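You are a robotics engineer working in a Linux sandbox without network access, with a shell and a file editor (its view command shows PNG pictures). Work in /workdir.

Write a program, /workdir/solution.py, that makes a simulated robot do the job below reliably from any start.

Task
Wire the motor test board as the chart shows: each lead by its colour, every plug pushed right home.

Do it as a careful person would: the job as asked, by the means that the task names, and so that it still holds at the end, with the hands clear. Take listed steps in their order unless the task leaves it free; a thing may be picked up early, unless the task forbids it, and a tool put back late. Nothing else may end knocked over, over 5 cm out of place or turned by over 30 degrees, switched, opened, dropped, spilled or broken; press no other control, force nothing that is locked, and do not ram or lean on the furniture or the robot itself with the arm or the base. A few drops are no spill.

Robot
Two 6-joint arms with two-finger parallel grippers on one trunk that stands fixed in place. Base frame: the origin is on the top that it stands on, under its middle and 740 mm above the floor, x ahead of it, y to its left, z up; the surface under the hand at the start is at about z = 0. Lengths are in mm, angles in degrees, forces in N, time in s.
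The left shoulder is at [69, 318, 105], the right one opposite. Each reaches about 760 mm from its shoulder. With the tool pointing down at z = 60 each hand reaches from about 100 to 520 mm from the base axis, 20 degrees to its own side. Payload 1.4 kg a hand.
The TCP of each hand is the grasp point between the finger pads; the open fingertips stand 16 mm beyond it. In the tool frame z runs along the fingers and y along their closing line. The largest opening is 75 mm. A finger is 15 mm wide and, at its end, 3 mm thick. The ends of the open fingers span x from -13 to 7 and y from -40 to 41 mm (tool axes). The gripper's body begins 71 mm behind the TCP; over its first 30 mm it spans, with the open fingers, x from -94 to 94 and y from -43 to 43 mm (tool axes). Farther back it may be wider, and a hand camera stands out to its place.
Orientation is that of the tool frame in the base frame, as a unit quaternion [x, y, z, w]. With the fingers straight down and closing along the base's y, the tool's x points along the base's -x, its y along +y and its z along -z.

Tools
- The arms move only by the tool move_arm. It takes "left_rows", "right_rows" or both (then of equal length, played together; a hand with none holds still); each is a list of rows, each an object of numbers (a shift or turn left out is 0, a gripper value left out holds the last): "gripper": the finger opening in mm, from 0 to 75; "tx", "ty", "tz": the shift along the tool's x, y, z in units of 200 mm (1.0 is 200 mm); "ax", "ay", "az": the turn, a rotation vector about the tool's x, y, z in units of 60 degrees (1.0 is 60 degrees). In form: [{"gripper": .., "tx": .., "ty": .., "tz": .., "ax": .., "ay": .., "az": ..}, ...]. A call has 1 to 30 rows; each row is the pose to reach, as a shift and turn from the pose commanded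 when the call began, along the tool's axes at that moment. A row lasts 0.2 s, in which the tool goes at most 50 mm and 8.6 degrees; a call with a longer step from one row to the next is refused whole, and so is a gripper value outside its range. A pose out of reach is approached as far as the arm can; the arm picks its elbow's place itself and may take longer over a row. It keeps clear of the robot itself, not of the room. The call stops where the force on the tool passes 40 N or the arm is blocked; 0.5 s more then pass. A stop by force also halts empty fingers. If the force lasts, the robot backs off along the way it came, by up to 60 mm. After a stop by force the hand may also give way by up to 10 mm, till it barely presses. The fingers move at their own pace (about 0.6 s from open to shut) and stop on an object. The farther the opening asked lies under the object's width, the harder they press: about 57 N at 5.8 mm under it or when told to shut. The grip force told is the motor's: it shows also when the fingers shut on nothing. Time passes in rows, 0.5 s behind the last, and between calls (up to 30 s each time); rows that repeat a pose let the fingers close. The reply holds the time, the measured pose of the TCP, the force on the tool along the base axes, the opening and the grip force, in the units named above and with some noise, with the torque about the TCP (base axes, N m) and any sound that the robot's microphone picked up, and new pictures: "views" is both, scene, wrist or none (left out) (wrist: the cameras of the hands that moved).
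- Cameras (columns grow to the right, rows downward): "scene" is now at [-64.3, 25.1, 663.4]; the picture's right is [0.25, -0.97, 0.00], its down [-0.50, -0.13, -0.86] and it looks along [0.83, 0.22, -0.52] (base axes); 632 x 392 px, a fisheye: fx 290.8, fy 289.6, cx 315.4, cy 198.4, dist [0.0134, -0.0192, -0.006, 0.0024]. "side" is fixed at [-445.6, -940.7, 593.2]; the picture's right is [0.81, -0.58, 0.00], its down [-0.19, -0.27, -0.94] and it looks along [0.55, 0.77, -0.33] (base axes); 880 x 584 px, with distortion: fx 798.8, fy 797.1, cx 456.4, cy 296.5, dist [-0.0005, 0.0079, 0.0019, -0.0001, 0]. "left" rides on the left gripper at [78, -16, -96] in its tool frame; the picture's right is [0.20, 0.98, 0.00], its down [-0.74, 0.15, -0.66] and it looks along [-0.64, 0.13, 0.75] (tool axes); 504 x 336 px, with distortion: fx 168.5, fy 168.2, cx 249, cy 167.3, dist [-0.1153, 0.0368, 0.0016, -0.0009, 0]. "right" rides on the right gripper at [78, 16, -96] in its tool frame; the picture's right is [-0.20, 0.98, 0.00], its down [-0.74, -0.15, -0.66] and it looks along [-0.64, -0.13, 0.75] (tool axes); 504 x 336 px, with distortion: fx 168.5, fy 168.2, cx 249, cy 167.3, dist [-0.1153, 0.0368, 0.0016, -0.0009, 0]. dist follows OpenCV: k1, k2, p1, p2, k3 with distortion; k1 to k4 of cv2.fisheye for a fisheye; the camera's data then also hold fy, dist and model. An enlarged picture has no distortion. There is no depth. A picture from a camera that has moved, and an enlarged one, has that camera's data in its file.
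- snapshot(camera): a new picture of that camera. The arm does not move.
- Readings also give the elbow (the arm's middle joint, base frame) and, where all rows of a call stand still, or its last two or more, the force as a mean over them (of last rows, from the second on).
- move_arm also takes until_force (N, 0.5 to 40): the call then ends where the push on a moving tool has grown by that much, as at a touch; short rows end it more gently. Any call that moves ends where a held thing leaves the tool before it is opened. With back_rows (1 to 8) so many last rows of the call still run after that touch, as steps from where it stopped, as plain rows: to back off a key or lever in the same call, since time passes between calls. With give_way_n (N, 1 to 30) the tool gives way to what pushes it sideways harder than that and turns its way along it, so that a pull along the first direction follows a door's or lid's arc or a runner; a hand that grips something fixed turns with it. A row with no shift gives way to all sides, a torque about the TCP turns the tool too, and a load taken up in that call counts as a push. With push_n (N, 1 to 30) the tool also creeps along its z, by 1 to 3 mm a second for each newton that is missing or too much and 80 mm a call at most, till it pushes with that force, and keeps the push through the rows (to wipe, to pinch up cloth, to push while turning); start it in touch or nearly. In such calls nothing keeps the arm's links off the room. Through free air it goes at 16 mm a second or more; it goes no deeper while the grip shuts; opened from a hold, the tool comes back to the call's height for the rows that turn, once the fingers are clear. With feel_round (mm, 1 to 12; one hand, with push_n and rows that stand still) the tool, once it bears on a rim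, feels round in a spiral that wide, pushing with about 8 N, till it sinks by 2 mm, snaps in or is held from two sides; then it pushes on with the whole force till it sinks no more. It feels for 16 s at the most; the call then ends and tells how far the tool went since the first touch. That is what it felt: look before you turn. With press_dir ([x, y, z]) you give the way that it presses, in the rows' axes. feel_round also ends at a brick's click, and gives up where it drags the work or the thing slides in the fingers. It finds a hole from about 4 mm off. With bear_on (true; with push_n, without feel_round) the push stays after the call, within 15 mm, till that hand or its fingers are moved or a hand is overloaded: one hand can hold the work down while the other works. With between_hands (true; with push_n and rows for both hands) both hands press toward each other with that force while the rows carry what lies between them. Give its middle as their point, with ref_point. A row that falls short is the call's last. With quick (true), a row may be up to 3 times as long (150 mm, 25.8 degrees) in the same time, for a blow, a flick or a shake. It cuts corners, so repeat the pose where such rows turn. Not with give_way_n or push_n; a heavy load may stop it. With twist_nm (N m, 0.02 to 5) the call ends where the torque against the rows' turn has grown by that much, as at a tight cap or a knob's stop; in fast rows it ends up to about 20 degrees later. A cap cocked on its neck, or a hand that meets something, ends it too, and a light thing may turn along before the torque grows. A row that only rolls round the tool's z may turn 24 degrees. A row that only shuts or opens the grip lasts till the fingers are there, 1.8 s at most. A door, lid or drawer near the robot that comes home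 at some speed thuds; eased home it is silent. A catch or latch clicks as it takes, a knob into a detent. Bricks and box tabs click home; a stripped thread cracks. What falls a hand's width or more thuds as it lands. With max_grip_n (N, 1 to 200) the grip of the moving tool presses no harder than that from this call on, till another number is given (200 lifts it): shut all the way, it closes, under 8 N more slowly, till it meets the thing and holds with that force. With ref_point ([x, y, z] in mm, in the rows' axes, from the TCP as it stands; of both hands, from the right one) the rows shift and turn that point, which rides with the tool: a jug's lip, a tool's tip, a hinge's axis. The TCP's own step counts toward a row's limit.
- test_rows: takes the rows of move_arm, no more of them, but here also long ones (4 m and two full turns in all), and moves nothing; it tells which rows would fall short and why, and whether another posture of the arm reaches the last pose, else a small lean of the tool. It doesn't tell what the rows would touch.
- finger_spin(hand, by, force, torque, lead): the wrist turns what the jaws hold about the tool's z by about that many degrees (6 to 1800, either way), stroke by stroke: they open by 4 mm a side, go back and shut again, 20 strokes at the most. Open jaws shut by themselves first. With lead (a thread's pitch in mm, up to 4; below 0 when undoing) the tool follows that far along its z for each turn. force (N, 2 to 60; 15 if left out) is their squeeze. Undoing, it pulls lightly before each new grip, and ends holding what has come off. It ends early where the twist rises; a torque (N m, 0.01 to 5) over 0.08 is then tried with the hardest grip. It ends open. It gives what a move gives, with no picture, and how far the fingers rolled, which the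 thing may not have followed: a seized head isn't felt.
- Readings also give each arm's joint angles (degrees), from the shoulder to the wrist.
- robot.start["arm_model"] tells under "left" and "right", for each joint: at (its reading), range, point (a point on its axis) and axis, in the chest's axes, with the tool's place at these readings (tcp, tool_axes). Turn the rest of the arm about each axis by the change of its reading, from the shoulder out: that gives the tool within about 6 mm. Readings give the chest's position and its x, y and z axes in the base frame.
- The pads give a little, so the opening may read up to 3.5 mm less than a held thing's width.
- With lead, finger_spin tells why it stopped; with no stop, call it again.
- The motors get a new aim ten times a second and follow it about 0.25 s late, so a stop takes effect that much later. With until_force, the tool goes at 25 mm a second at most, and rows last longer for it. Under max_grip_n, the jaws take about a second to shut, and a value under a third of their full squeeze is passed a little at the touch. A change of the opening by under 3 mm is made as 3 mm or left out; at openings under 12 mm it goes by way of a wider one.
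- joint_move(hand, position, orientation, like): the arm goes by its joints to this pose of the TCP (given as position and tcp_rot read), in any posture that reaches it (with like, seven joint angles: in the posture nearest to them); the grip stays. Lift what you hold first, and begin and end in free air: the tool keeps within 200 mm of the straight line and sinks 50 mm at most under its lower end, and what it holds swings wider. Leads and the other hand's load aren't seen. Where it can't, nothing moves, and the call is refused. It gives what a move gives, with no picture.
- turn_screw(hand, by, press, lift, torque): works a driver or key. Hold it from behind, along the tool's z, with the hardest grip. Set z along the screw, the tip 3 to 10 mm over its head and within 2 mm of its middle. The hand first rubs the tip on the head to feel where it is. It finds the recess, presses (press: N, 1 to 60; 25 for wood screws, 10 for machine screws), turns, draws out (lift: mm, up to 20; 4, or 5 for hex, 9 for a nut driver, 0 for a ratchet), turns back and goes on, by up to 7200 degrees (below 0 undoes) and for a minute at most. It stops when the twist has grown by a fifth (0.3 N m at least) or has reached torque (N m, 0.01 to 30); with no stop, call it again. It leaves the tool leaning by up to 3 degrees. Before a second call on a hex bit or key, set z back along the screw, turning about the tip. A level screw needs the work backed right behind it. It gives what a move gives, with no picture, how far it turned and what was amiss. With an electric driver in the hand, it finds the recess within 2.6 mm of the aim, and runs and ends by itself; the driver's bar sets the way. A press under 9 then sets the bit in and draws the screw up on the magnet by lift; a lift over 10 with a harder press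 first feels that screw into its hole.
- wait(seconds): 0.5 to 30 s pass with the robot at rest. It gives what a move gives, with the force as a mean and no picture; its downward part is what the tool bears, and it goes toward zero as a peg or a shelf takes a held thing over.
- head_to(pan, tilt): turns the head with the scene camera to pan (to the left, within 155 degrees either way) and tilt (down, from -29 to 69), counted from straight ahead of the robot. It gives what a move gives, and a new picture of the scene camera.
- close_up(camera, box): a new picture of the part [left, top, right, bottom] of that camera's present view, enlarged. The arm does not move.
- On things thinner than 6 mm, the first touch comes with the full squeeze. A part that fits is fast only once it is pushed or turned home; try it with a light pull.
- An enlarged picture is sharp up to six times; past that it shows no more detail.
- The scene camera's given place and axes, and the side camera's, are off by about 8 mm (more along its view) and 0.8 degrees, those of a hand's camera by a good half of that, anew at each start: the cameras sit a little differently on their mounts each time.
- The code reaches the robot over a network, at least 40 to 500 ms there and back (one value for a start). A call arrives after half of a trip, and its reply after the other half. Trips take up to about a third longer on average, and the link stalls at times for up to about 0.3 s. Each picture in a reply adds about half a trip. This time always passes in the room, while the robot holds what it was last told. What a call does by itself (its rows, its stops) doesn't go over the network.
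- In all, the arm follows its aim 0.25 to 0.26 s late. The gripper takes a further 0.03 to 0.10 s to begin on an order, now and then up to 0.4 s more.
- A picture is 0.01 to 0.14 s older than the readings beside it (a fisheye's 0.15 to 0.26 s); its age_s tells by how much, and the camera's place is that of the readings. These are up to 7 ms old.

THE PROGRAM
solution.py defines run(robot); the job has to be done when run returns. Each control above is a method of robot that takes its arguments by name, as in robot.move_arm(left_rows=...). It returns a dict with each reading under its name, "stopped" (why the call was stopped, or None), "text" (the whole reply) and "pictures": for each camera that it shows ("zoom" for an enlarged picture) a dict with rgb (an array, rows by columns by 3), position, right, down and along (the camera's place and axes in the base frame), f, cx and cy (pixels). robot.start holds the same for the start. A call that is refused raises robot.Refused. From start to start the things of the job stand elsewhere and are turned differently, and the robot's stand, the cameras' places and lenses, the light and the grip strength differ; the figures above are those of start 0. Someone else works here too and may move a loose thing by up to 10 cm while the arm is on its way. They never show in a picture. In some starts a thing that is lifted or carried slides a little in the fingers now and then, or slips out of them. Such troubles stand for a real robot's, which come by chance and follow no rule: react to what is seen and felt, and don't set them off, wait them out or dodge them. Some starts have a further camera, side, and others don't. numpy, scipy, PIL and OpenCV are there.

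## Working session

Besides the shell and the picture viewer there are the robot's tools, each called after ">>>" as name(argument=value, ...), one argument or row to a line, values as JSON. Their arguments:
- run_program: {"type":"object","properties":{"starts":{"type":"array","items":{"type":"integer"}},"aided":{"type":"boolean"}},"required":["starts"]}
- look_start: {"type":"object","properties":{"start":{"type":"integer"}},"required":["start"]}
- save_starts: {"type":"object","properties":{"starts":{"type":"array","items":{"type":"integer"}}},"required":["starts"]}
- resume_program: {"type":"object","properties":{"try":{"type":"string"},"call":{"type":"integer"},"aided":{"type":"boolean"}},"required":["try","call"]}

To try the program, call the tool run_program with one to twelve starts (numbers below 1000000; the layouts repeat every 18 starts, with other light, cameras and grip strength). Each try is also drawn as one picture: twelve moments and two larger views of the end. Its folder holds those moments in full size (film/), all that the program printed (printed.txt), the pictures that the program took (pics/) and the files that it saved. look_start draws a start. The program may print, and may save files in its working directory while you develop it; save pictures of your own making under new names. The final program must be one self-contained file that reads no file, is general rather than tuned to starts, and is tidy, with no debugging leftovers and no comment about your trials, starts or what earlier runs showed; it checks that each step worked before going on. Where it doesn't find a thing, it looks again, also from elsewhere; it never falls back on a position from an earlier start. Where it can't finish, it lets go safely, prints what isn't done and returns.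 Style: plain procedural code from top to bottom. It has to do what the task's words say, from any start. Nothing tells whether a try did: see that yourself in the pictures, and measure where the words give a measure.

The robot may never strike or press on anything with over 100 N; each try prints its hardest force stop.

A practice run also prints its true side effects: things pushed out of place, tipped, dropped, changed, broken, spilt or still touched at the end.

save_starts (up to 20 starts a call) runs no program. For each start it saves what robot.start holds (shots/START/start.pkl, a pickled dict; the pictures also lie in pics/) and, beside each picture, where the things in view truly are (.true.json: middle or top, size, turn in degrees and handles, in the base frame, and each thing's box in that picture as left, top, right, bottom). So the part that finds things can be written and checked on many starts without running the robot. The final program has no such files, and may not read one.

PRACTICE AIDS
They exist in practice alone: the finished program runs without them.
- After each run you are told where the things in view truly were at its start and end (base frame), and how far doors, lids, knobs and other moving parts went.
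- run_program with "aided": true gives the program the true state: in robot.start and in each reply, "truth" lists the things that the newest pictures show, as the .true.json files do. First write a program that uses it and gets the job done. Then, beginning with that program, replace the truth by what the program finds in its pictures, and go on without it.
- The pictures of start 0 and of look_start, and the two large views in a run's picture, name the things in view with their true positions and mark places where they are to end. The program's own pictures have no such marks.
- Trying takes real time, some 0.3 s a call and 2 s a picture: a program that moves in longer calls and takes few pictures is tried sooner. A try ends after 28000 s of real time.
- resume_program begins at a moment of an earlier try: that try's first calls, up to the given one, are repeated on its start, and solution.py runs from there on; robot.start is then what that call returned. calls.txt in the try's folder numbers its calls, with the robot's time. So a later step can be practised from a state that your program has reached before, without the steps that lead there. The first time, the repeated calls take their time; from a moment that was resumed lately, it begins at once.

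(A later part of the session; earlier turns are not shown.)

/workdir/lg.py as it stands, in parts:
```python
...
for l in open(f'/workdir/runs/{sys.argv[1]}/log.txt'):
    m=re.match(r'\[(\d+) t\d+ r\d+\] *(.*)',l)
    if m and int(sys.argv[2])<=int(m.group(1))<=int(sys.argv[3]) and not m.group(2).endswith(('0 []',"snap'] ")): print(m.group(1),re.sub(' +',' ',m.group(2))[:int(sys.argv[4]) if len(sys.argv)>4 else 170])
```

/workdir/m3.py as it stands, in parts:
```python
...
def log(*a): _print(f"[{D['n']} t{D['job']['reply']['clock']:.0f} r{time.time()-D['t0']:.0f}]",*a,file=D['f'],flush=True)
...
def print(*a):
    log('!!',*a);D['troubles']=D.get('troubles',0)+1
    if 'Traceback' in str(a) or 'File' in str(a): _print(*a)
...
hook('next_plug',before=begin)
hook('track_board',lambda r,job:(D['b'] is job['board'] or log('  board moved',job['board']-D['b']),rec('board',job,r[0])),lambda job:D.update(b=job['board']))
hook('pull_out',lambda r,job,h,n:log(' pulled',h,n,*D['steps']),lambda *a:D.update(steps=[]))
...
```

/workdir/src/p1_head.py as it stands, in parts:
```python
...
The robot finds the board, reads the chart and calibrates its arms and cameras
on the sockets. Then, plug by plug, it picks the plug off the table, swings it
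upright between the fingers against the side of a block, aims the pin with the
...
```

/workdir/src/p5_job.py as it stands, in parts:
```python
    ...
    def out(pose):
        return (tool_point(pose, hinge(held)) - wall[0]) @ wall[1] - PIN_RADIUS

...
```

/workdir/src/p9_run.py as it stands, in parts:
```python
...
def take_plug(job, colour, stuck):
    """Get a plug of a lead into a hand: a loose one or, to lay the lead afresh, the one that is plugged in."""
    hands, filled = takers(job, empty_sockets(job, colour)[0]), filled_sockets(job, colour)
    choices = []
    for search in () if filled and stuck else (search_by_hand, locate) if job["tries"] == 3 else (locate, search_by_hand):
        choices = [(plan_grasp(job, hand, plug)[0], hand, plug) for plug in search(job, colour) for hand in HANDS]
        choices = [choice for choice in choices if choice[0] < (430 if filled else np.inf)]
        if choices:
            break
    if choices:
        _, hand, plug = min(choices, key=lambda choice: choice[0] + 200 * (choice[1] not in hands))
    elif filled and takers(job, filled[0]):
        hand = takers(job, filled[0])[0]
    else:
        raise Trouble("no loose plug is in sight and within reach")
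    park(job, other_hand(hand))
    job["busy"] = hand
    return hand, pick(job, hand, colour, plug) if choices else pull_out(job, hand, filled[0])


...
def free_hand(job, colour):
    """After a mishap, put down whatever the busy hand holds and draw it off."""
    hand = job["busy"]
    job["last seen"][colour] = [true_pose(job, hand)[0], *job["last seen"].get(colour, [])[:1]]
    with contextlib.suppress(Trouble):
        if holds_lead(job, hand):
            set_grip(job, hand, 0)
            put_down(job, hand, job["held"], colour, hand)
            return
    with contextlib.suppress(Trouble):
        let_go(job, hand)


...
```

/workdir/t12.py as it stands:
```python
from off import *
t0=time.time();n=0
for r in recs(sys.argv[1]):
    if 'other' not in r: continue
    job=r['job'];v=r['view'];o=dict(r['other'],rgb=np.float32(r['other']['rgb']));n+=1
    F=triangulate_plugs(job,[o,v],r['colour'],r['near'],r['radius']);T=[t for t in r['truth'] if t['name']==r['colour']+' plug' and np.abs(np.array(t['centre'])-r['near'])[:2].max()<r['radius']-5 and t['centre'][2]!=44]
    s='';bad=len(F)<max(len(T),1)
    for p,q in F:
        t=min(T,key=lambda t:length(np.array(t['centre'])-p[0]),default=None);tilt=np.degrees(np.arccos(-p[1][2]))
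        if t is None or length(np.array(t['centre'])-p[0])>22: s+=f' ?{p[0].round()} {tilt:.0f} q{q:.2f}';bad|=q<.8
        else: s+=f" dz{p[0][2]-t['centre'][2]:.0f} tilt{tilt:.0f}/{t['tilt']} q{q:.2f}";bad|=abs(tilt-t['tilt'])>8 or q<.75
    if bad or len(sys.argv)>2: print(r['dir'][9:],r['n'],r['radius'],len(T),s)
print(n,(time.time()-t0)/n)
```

```bash
cd /workdir && cat > ev.py <<'E'
# python3 ev.py RUNPREFIX : one line per attempt
import glob,re,sys
for d in sorted(glob.glob(f'runs/{sys.argv[1]}*/log.txt')):
    print('#',d[5:-8]);cur=[];out=[]
    for l in open(d):
        m=re.match(r'\[(\d+) t\d+ r\d+\] *(.*)',l)
        if not m: continue
        n,t=m.groups();t=re.sub(' +',' ',t)
        if t.startswith('=='): cur=[n+':'+t.split()[1][:3]+str(t.count(',')+1)];out.append(cur)
        elif t.startswith('picked'): cur.append(t.split()[1][0]+t.split()[-2])
        elif t.startswith('put down'): cur.append('put')
        elif t.startswith('pulled'): cur.append('PULL')
        elif t.startswith('ste 1'): cur.append('hov'+('0' if '[] T' in t else ''))
        elif t.startswith('swung'): cur.append('sw')
        elif t.startswith('touch'): cur.append('t')
        elif t.startswith('down'): cur[-1]+='.'
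        elif t.startswith('push'): cur.append('OK' if 'True' in t else 'push-')
        elif t.startswith('board moved'): cur.append('BOARD'+t[11:])
        elif t.startswith('>>') and 'pull_out' not in t and 'snap' not in t: cur.append('<'+re.sub(r'stopped in row \d+ \(\w+ hand\): |heard: ','',t[5:])[:16]+'>')
        elif t.startswith('!!'): cur.append('!'+t.split(': ',1)[-1].replace('the plug ','').replace('the ','')[:22])
    print(' | '.join(' '.join(c) for c in out))
E
python3 ev.py 046; OMP_NUM_THREADS=1 python3 t12.py 046 | cut -c1-130 | grep -v " 0  ?" | head -50
```

```text
# 046_start0
73:yel2 l93 sw t. OK | 132:yel1 l72 sw t. OK | 188:gre2 r65 put | 216:gre2 l65 !cannot be stood up put | 249:gre2 hov l67 sw !has slipped in fingers | 312:gre2 l134 put | 333:gre2 l25 t. OK | 381:gre1 !fingers did not close  | 403:gre1 l89 put | 427:gre1 hov l84 sw t. OK | 488:blu2 l97 sw t. OK | 555:blu1 l80 sw t. OK | 613:whi2 r65 put | 643:whi2 l64 sw !has slipped in fingers put | 692:whi2 hov l80 sw t. OK | 752:whi1 !fingers did not close  | 778:whi1 hov !fingers did not close  | 825:whi1 hov !fingers did not close  | 862:whi1 hov !is not where it seemed | 910:whi1 PULL t.. OK | 955:whi1 !fingers did not close  | 978:whi1 !fingers did not close  | 1005:whi1 hov !is not where it seemed | 1024:whi1 l131 put | 1061:whi1 PULL t. OK | 1102:whi1 l88 sw <the force on the> !stopped in row 1 (left | 1152:bla2
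# 046_start1
75:yel2 l128 put | 112:yel2 l59 sw t. OK | 164:yel1 l57 sw t. OK | 221:gre2 l121 put | 257:gre2 l69 sw t. OK | 312:gre1 l79 sw t. OK | 372:blu2 l84 sw t. OK | 446:blu1 l74 sw t. OK | 502:whi2 r71 put | 534:whi2 l93 sw t. OK | 594:whi1 l86 sw t. OK | 656:bla2 l93 sw t. OK | 732:bla1 !fingers did not close  | 765:bla1 <the force on the> !stopped in row 1 (left put | 798:bla1 hov l88 put | 828:bla1 l88 put | 856:bla1 PULL t. OK | 893:bla1 !is not where it seemed | 914:bla1 hov PULL t. OK BOARD [ 1.3 -0.7 0.4] | 971:bla1 hov PULL t. OK | 1026:bla1 <the left forearm> <the left forearm> <the left forearm> !stopped in row 3 (left | 1058:bla1 !is not where it seemed | 1087:bla1 hov !is not where it seemed | 1112:bla1 hov !is not where it seemed | 1146:bla1 PULL t. OK | 1185:red2 l85 sw t. OK | 1241:red1 l89 put | 1282:red1 hov l69 sw t. OK
# 046_start13
75:yel2 l135 put | 104:yel2 !fingers did not close  | 132:yel2 hov l61 put | 166:yel2 l63 sw t. OK | 225:yel1 l56 sw t. OK | 286:gre2 r64 put | 315:gre2 l61 sw t. OK | 369:gre1 !fingers did not close  | 401:gre1 hov l-64 put | 430:gre1 hov !is not where it seemed | 450:gre1 !fingers did not close  | 476:gre1 PULL t. OK | 517:gre1 !fingers did not close  | 538:gre1 l69 sw t. OK | 593:blu2 l98 sw t. OK | 654:blu1 l69 sw !has slipped in fingers put | 700:blu1 l66 sw t. OK | 758:whi2 !is not where it seemed | 775:whi2 r64 put | 819:whi2 hov l86 sw t. OK | 890:whi1 l63 sw t. OK | 953:bla2 l98 sw !has slipped in fingers put | 1015:bla2 hov !is not where it seemed | 1052:bla2 hov0 hov !is not where it seemed | 1077:bla2 hov !is not where it seemed | 1128:bla2 hov !is not where it seemed | 1170:bla2
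# 046_start9
75:yel2 l78 sw t. OK | 131:yel1 l87 !has slipped in fingers put | 164:yel1 l94 sw sw sw !cannot be stood up put | 218:yel1 hov l96 sw sw t. OK | 282:gre2 r80 sw t. OK | 346:gre1 r90 put | 377:gre1 r78 sw t... OK | 447:blu2 l64 sw t. OK | 505:blu1 l87 sw t. OK | 563:whi2 r94 sw t.... OK | 644:whi1 r90 sw sw sw t. OK | 734:bla2 l61 sw sw sw !has slipped in fingers put | 817:bla2 l62 !has slipped in fingers put | 870:bla2 hov l60 <the held thing l> !stopped in row 1 (left | 922:bla2 r90 sw t.. OK | 1007:bla1 !fingers did not close  | 1039:bla1 !is not where it seemed | 1062:bla1 hov !fingers did not close  | 1094:bla1 hov PULL t. OK | 1150:bla1 l97 !cannot be stood up put | 1182:bla1 l46 !cannot be stood up put | 1213:bla1 hov l62 <the held thing l> !stopped in row 1 (left | 1263:bla1 !is not where it seemed | 1291:bla1
0 255 170 1  dz2 tilt76/90 q0.53
0 261 55 1  dz-1 tilt83/90 q0.51
0 267 55 1  dz-1 tilt90/90 q0.97 ?[433. 440.  32.] 57 q0.34
0 341 55 1  dz-3 tilt31/32 q0.60
0 347 55 1  dz-2 tilt30/32 q0.59
0 433 170 1  dz-0 tilt88/89 q0.89 ?[454. 172.  40.] 97 q0.60
0 902 55 0 
0 1017 55 0 
1 120 55 1  dz-1 tilt85/89 q0.64
1 178 55 1  dz-3 tilt61/64 q0.65
1 242 55 2  dz0 tilt91/90 q0.96 dz-0 tilt92/90 q0.84 dz-1 tilt38/90 q0.43 dz6 tilt41/90 q0.41
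1 682 55 2  dz-1 tilt92/90 q0.74 dz-1 tilt93/90 q0.50
1 744 55 1  dz4 tilt84/82 q0.58
1 750 55 1  dz3 tilt77/82 q0.39
1 784 55 1  dz5 tilt66/81 q0.34
1 805 170 1  dz-1 tilt82/83 q0.59
1 811 55 1  dz-0 tilt83/83 q0.57
1 842 55 1  dz-0 tilt89/84 q0.47
1 907 55 0 
1 1041 55 1  dz1 tilt85/83 q0.34
1 1074 55 1  dz1 tilt88/82 q0.55 ?[133. 101.  57.] 45 q0.33
1 1080 55 1 
1 1093 170 1  dz-0 tilt95/82 q0.60 ?[ 14. -59.  15.] 58 q0.34
1 1099 55 1  dz1 tilt90/82 q0.54 ?[134. 104.  60.] 45 q0.34
1 1105 55 1 
1 1127 170 1  dz-1 tilt93/82 q0.58 dz11 tilt28/82 q0.48
1 1133 55 1  dz1 tilt90/82 q0.53
1 1139 55 1 
1 1302 170 1  dz-1 tilt68/78 q0.45
13 85 55 2  dz0 tilt91/90 q0.98 dz1 tilt92/90 q0.84 ?[503. 765.   5.] 84 q0.40
13 138 170 2  dz17 tilt71/90 q0.78 ?[470. 691.  35.] 54 q0.48 dz1 tilt49/90 q0.40 ?[398. 755.  12.] 48 q0.35 ?[447. 732.   6.] 45 
13 178 55 2  dz3 tilt89/90 q0.89 dz3 tilt90/91 q0.77 ?[333. 635.  29.] 32 q0.42
13 377 55 1  dz-1 tilt67/69 q0.53
13 409 170 2  dz1 tilt87/70 q0.68 dz2 tilt85/3 q0.54
13 415 55 2  dz-0 tilt68/70 q0.49
13 436 170 2  dz0 tilt85/60 q0.63 dz-4 tilt95/3 q0.59 dz10 tilt96/3 q0.37
13 442 55 1 
13 768 55 0 
13 978 55 2  dz2 tilt92/90 q0.67 dz4 tilt90/90 q0.61
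13 1039 170 1  ?[389. 236.  22.] 93 q0.47 ?[421. 358.  55.] 40 q0.46
13 1045 55 0 
13 1064 170 1  ?[387. 236.  24.] 91 q0.49 ?[421. 360.  55.] 36 q0.44
13 1070 55 0 
13 1115 170 1  ?[420. 359.  55.] 52 q0.46 ?[391. 236.  21.] 91 q0.45
13 1121 55 0 
13 1157 170 1  ?[387. 236.  24.] 92 q0.51 ?[419. 358.  55.] 34 q0.47
13 1163 55 0 
9 139 55 1  dz-2 tilt85/84 q0.72
9 224 170 1  dz5 tilt80/83 q0.47 ?[439.  39.  53.] 95 q0.39
9 230 55 1  dz-2 tilt90/83 q0.54
```

```bash
cd /workdir && ls && wc -l src/*.py && cat build.sh
```

```text
__pycache__
ba.pkl
ba.py
black.pkl
boards.pkl
build.sh
cal.pkl
cal.py
cal2.pkl
cloth.py
dbg.py
e.py
e1.py
e2.py
e3.py
e4.py
e5.py
e6.py
e7.py
e8.py
ed.py
ends.py
ev.py
kin.py
last.py
lg.py
lib0.py
m1.py
m2.py
m3.py
m4.py
m5.py
m6.py
m7.py
m8.py
m9.py
mock.py
mock2.py
mont.py
off.py
old
pics
pics.py
runs
selfedge.pkl
shots
show.py
sm.py
solution.py
src
src_024
src_026
src_044
start0
t.py
t1.py
t10.py
t11.py
t12.py
t13.py
t2.py
t3.py
t4.py
t5.py
t6.py
t7.py
t8.py
t9.py
tcal.py
tfind.py
theld.py
util.py
v
vis0.py
  139 src/p1_head.py
  218 src/p2_arm.py
  346 src/p3_cam.py
  471 src/p4_see.py
  488 src/p5_job.py
  187 src/p9_run.py
 1849 total
#!/bin/sh
cd /workdir
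if [ -n "$1" ]; then cat src/p*.py dbg.py "$@" > solution.py; else cat src/p*.py > solution.py; fi
python3 -m py_compile solution.py && (python3 -m pyflakes solution.py 2>/dev/null | grep -v redefin | head; true)
```

```bash
cd /workdir && cat src/p1_head.py src/p2_arm.py
```

```text
"""Wire the motor test board as its chart shows.

The robot finds the board, reads the chart and calibrates its arms and cameras
on the sockets. Then, plug by plug, it picks the plug off the table, swings it
upright between the fingers against the side of a block, aims the pin with the
hand's camera and pushes until the plug snaps home.

Lengths are in mm and angles in degrees. A pose is (position, rotation matrix).
A plug is (middle, unit vector toward its pin). All state lives in the dict `job`.
"""
import contextlib
import itertools
import re

import cv2
import numpy as np
from scipy import ndimage
from scipy.optimize import least_squares
from scipy.spatial.transform import Rotation

# The board, in its own frame: origin under POWER, x toward the motors.
SOCKETS = {
    "A": (116, 114), "B": (116, 38), "C": (116, -38), "D": (116, -114),
    "1": (42, 78), "2": (42, 28), "3": (42, -28), "4": (42, -78), "POWER": (0, 0),
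    "BATTERY": (-72, 90), "FUSE IN": (-72, -40), "FUSE OUT": (-72, -108),
}
PATTERN = np.array(list(SOCKETS.values()), float)
TOP = 30.0
# Boxes are (x from, x to, y from, y to, height).
PLATE = (-123, 177, -180, 180, 12)
BLOCKS = [(-25, 59, -104, 104, TOP), (-104, -56, 60, 140, TOP), (-104, -56, -138, -14, TOP)]
MOTORS = [box for y in (114, 38, -38, -114)
          for box in ((90, 166, y - 28, y + 28, TOP), (135, 165, y - 22, y + 20, 50))]
DRIVER_GREEN = np.array([0.83, 1.0, 0.79])
TABLE_WARMTH = 0.26  # log(red / blue) of the table's wood
# The chart draws the board to scale; these are its sheet's corners in that drawing.
SHEET = np.array([[213, 210], [213, -210], [-126, -210], [-126, 210]], float)

# A plug's outline: distance from its middle toward the pin, and radius there.
PLUG_ALONG = np.array([-22.5, -13.5, -13.4, -11.0, 13.5, 13.6, 22.5])
PLUG_RADIUS = np.array([2.5, 3.5, 4.5, 5.9, 5.9, 2.75, 2.75])
PIN_END, SHOULDER, HEEL, BODY_RADIUS, PIN_RADIUS = 22.5, 13.5, -11.0, 5.9, 2.75
SWING_ARM = PIN_END - PIN_RADIUS - HEEL
HANG_OUT, HANG_DOWN = 55.0, 215.0  # where a lead's other end hangs from the hand that holds one plug
CARRY_HEIGHT = 330.0
SLACK_LEAD = 195.0  # up to this distance between its plugs, a lead does not pull
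HUES = {"red": 2, "yellow": 47, "green": 135, "blue": 222}
# How far a plug's hue may be off, and the saturations from which it begins to count and counts fully.
TINTS = {"red": (16, 0.4, 0.57), "yellow": (17, 0.56, 0.67), "green": (35, 0.3, 0.47), "blue": (25, 0.38, 0.55)}

# The arms.
HANDS = ("left", "right")
ARM_BASE = {"left": np.array([60.0, 300, 105]), "right": np.array([60.0, -300, 105])}
MIRROR = {"left": -1, "right": 1}
SHOULDER_OUT, UPPER_ARM, FOREARM, WRIST, ELBOW_BEND = 20.0, 264.0, 252.25, 74.0, 13.76
WRIST_TO_TCP = np.array([44.0, 0, 166.3])
JOINT_MIN = np.array([-148.0, -88, 37, -88, 2, -118])
JOINT_MAX = np.array([173.0, 118, 175, 88, 178, 118])
JOINT_STEP = np.array([5.0, 5, 6, 7, 7, 7])
STIFFNESS = np.radians([80, 80, 80, 12, 12, 12])  # N m per degree
FRICTION = np.array([0.25, 0.65, 0.7, 0.6, 0.5, 0.35])  # degrees that a joint trails its command
SAG = np.array([0, 0.07, 0.07, 0.5, 1.0, 0])  # degrees per N m that the readings miss
LINK_MASS = np.array([1.47, 0.98, 0.47, 0.4, 0.7])
NEAREST = 205.0  # a raised hand keeps this far from its arm's base
STANCES = ((50, 215), (-35, 380), (10, 400))  # where a hand waits: degrees to its own side, and reach
UP = np.array([0.0, 0, 1])
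PAD = np.array([-0.5, 0, 10])  # where the fingers press on a plug's heel, in the tool's frame
LIGHT_GRIP = 1.5  # N; lets a plug swing between the pads
HELD_ANGLE = 20.0  # held at this angle to the fingers, a plug points about straight away from the wrist


class Trouble(Exception):
    """A step did not work; the text says how."""


# ---------------------------------------------------------------- geometry

def unit(v):
    v = np.asarray(v, float)
    return v / np.maximum(np.linalg.norm(v, axis=-1, keepdims=True), 1e-9)


def length(v):
    return np.linalg.norm(v, axis=-1)


def turn(vector):
    """Rotation matrix of a rotation vector in degrees."""
    return cv2.Rodrigues(np.radians(np.asarray(vector, float)))[0]


def turn_between(first, second):
    """Rotation vector, in the first frame's axes, that takes it to the second."""
    return np.degrees(cv2.Rodrigues(first.T @ second)[0].ravel())


def heading(v):
    return np.degrees(np.arctan2(v[1], v[0]))


def direction(azimuth, elevation=0.0):
    a, e = np.broadcast_arrays(np.radians(azimuth), np.radians(elevation))
    return np.stack([np.cos(a) * np.cos(e), np.sin(a) * np.cos(e), np.sin(e)], -1)


def wrap(angle):
    return (angle + 180) % 360 - 180


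def at_height(points, z):
    xy = np.asarray(points, float)[..., :2]
    return np.concatenate([xy, np.full_like(xy[..., :1], z)], -1)


def circle(count):
    return direction(np.arange(count) * 360 / count)[:, :2]


def ramp(value, zero, one):
    return np.clip((value - zero) / (one - zero), 0, 1)


def tool_rotation(azimuth, tilt):
    """Fingers down, swung by tilt toward azimuth; the camera is on the opposite side."""
    return turn([0, 0, azimuth]) @ turn([0, 180 - tilt, 0])


def from_board(board, points):
    return np.asarray(points, float) @ turn([0, 0, board[2]]).T + at_height(board, 0)


def to_board(board, points):
    return (np.asarray(points, float) - at_height(board, 0)) @ turn([0, 0, board[2]])


def socket_place(board, name):
    return from_board(board, at_height(SOCKETS[name], TOP))


# ---------------------------------------------------------------- arm model

def chain(hand, joints):
    """Each joint's axis and a point on it, and the tool's pose."""
    mirror = MIRROR[hand]
    swing = turn([0, 0, mirror * joints[0]])
    pitches = np.cumsum(joints[1:4]) - [0, ELBOW_BEND, 0]
    points = [ARM_BASE[hand], ARM_BASE[hand] + SHOULDER_OUT * swing[:, 0]]
    for link, pitch in zip((UPPER_ARM, FOREARM, WRIST), np.radians(pitches)):
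        points.append(points[-1] + link * (np.sin(pitch) * swing[:, 0] + np.cos(pitch) * UP))
    wrist = swing @ turn([0, pitches[2], 0])
    tool = wrist @ turn([mirror * (joints[4] - 90), 0, 0]) @ turn([0, 0, mirror * joints[5]])
    axes = [mirror * UP, *[swing[:, 1]] * 3, mirror * wrist[:, 0], mirror * tool[:, 2]]
    return np.array(axes), np.array(points + points[-1:]), (points[-1] + tool @ WRIST_TO_TCP, tool)


def pose_of(hand, joints):
    return chain(hand, joints)[2]


def joints_of(hand, pose):
    """Inverse of pose_of; beyond the arm's reach the elbow comes out straight."""
    mirror = MIRROR[hand]
    wrist = pose[0] - pose[1] @ WRIST_TO_TCP - ARM_BASE[hand]
    tool = turn([0, 0, -heading(wrist)]) @ pose[1]
    pitch = np.arctan2(tool[0, 2], tool[2, 2]) % (2 * np.pi)
    out = np.hypot(wrist[0], wrist[1]) - SHOULDER_OUT - WRIST * np.sin(pitch)
    rise = wrist[2] - WRIST * np.cos(pitch)
    cosine = (out ** 2 + rise ** 2 - UPPER_ARM ** 2 - FOREARM ** 2) / (2 * UPPER_ARM * FOREARM)
    elbow = np.arccos(min(1.0, max(-1.0, cosine)))
    shoulder = np.arctan2(out, rise) - np.arctan2(FOREARM * np.sin(elbow), UPPER_ARM + FOREARM * np.cos(elbow))
    joints = [mirror * np.arctan2(wrist[1], wrist[0]), shoulder, elbow, pitch - shoulder - elbow,
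              mirror * np.arctan2(-tool[1, 2], np.hypot(tool[1, 0], tool[1, 1])),
              mirror * np.arctan2(tool[1, 0], tool[1, 1])]
    return np.degrees(joints) + [0, 0, ELBOW_BEND, -ELBOW_BEND, 90, 0]


def levers(hand, joints, point):
    """How far a point that rides with the tool moves per radian of each joint (6 by 3)."""
    axes, pivots, _ = chain(hand, joints)
    return np.cross(axes, point - pivots)


def droop(hand, joints):
    """How far the arm's weight bends each joint beyond its reading."""
    axes, pivots, (_, tool) = chain(hand, joints)
    centres = np.vstack([(pivots[1:5] + pivots[2:6]) / 2, pivots[5] + tool @ [10, 0, 80]])
    moments = np.array([LINK_MASS[max(j - 1, 0):] @ (centres[max(j - 1, 0):] - pivots[j]) for j in range(6)])
    return SAG * 9.81e-3 * (axes[:, 1] * moments[:, 0] - axes[:, 0] * moments[:, 1])


def read_pose(job, hand):
    reply = job["reply"]
    return np.array(reply[hand + "_position"], float), Rotation.from_quat(reply[hand + "_tcp_rot"]).as_matrix()


def read_joints(job, hand):
    return joints_of(hand, read_pose(job, hand))


def true_pose(job, hand, joints=None):
    """Where the tool really is when the motors stand at these angles (default: now)."""
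    joints = read_joints(job, hand) if joints is None else joints
    position, rotation = pose_of(hand, joints + job["offset"][hand] + droop(hand, joints))
    return position + job["shift"][hand], rotation


def motor_angles(job, hand, pose):
    joints = joints_of(hand, (pose[0] - job["shift"][hand], pose[1]))
    return joints - job["offset"][hand] - droop(hand, joints)


def reach_of(hand, place):
    return length((place - ARM_BASE[hand])[:2])


def other_hand(hand):
    return HANDS[hand == "left"]


def slack(job, hand, pose):
    """Degrees left to the nearest joint limit at a pose; below 0 it is out of reach."""
    joints = joints_of(hand, (pose[0] - job["shift"][hand], pose[1]))
    motors = joints - job["offset"][hand]
    return min((motors - JOINT_MIN).min(), (JOINT_MAX - motors).min(), joints[2] - JOINT_MIN[2])


# ---------------------------------------------------------------- moving

def call(job, control, **arguments):
    try:
        reply = getattr(job["robot"], control)(**arguments)
    except job["robot"].Refused as refusal:
        raise Trouble(f"{control} was refused: {refusal}") from None
    if "left_position" in reply:
        job["reply"] = reply
    for line in reply["text"].splitlines():
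        if line.startswith("heard"):
            job["sounds"] += re.findall("snap|pop", line)
    return reply


def anchor(job, hand):
    """Command the arm by its joints to stay where it is; afterwards the command is known exactly."""
    joints = job["command"][hand] = read_joints(job, hand)
    position, rotation = pose_of(hand, joints)
    with contextlib.suppress(Trouble):
        call(job, "joint_move", hand=hand, position=position.tolist(),
             orientation=Rotation.from_matrix(rotation).as_quat().tolist(), like=np.insert(joints, 2, 0).tolist())


def settle(job, hand):
    """Let the arm come to rest in free air and see that it stands where it was told to."""
    call(job, "wait", seconds=0.5)
    if (np.abs(job["command"][hand] - read_joints(job, hand)) > 1.5 * FRICTION + 0.5).any():
        anchor(job, hand)


def drive(job, hand, aims, step=40.0, grip=None, **options):
    """Command a list of motor angles in turn, in rows of at most step mm."""
    path = [job["command"][hand]]
    for aim in aims:
        aim = np.clip(aim, JOINT_MIN - [0, 0, 5, 0, 0, 0], JOINT_MAX)
        for count in itertools.count(1):
            between = np.linspace(path[-1], aim, count + 1)
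            poses = [pose_of(hand, joints) for joints in between]
            if all(length(b[0] - a[0]) <= step and length(turn_between(a[1], b[1])) <= 8.3
                   for a, b in zip(poses, poses[1:])):
                break
        path += list(between[1:])
    for first in range(1, len(path), 30):
        origin, axes = pose_of(hand, path[first - 1])
        rows = []
        for joints in path[first:first + 30]:
            position, rotation = pose_of(hand, joints)
            values = np.r_[(position - origin) @ axes / 200, turn_between(axes, rotation) / 60]
            rows.append(dict(zip(("tx", "ty", "tz", "ax", "ay", "az"), values.tolist())))
            job["command"][hand] = joints
        if grip is not None:
            rows[0]["gripper"] = float(grip)
        reply = call(job, "move_arm", **{hand + "_rows": rows}, **options)
        if reply["stopped"]:
            anchor(job, hand)
            raise Trouble(reply["stopped"])


def move(job, hand, poses, **options):
    """Take the real tool through poses, leading each joint by what its friction holds back."""
    last, aims = read_joints(job, hand), []
    for pose in poses:
        joints = motor_angles(job, hand, pose)
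        aims.append(joints + FRICTION * np.clip((joints - last) / 0.15, -1, 1))
        last = joints
    drive(job, hand, aims, **options)
    if np.abs(job["command"][hand] - read_joints(job, hand)).max() > 12:
        anchor(job, hand)
        raise Trouble("the arm does not follow")


def line(start, end, step=25.0):
    """Poses along the straight way from one pose (left out) to another."""
    spin = turn_between(start[1], end[1])
    count = int(max(length(end[0] - start[0]) / step, length(spin) / 7)) + 1
    return [(start[0] + part * (end[0] - start[0]), start[1] @ turn(part * spin))
            for part in np.arange(1, count + 1) / count]


def slide(job, hand, pose, step=25.0, **options):
    move(job, hand, line(true_pose(job, hand), pose, step), **options)


def press_on(job, hand, pose):
    """Step toward a pose against a resistance, keeping up the load that each joint bears already."""
    joints, aim = read_joints(job, hand), motor_angles(job, hand, pose)
    lead = job["command"][hand] - joints
    load = lead - np.clip(lead, -FRICTION, FRICTION)
    drive(job, hand, [aim + load + FRICTION * np.clip((aim - joints) / 0.15, -1, 1)], step=12)


def tool_point(pose, point):
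    return pose[0] + pose[1] @ point


def pushing(hand, joints, point, force):
    """The command that makes a point of the tool push with a force while the motors stand at these angles."""
    return joints + levers(hand, joints, tool_point(pose_of(hand, joints), point)) @ force / 1000 / STIFFNESS


def come_down(job, hand, point, target, tolerance, beyond):
    """Aim a point of the tool at a target with the wrist, then lower it there from the shoulder."""
    for tries_left in range(7, -1, -1):
        joints, command = read_joints(job, hand), job["command"][hand].copy()
        arms = np.radians(levers(hand, joints, tool_point(pose_of(hand, joints), point))[[1, 3, 4]])
        change = np.linalg.solve(arms.T, target - tool_point(true_pose(job, hand), point))
        misses = np.abs(change[1:]) * length(arms[1:])
        if misses.max() < tolerance or not tries_left:
            break
        for joint, angle, miss in zip((3, 4), change[1:], misses):
            if miss >= tolerance:
                lead = max(FRICTION[joint], np.sign(angle) * (command[joint] - joints[joint]))
                command[joint] = joints[joint] + np.clip(angle + np.sign(angle) * lead, -5, 5)
        drive(job, hand, [command])
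    command[1] = joints[1] + change[0] + FRICTION[1] + beyond / length(arms[0])
    drive(job, hand, [command], step=8)


def relax(job, hand):
    drive(job, hand, [read_joints(job, hand)])


def set_grip(job, hand, opening, force=200):
    drive(job, hand, [job["command"][hand]], grip=opening, max_grip_n=force)


def opening(job, hand):
    return job["reply"][hand + "_opening"]
```

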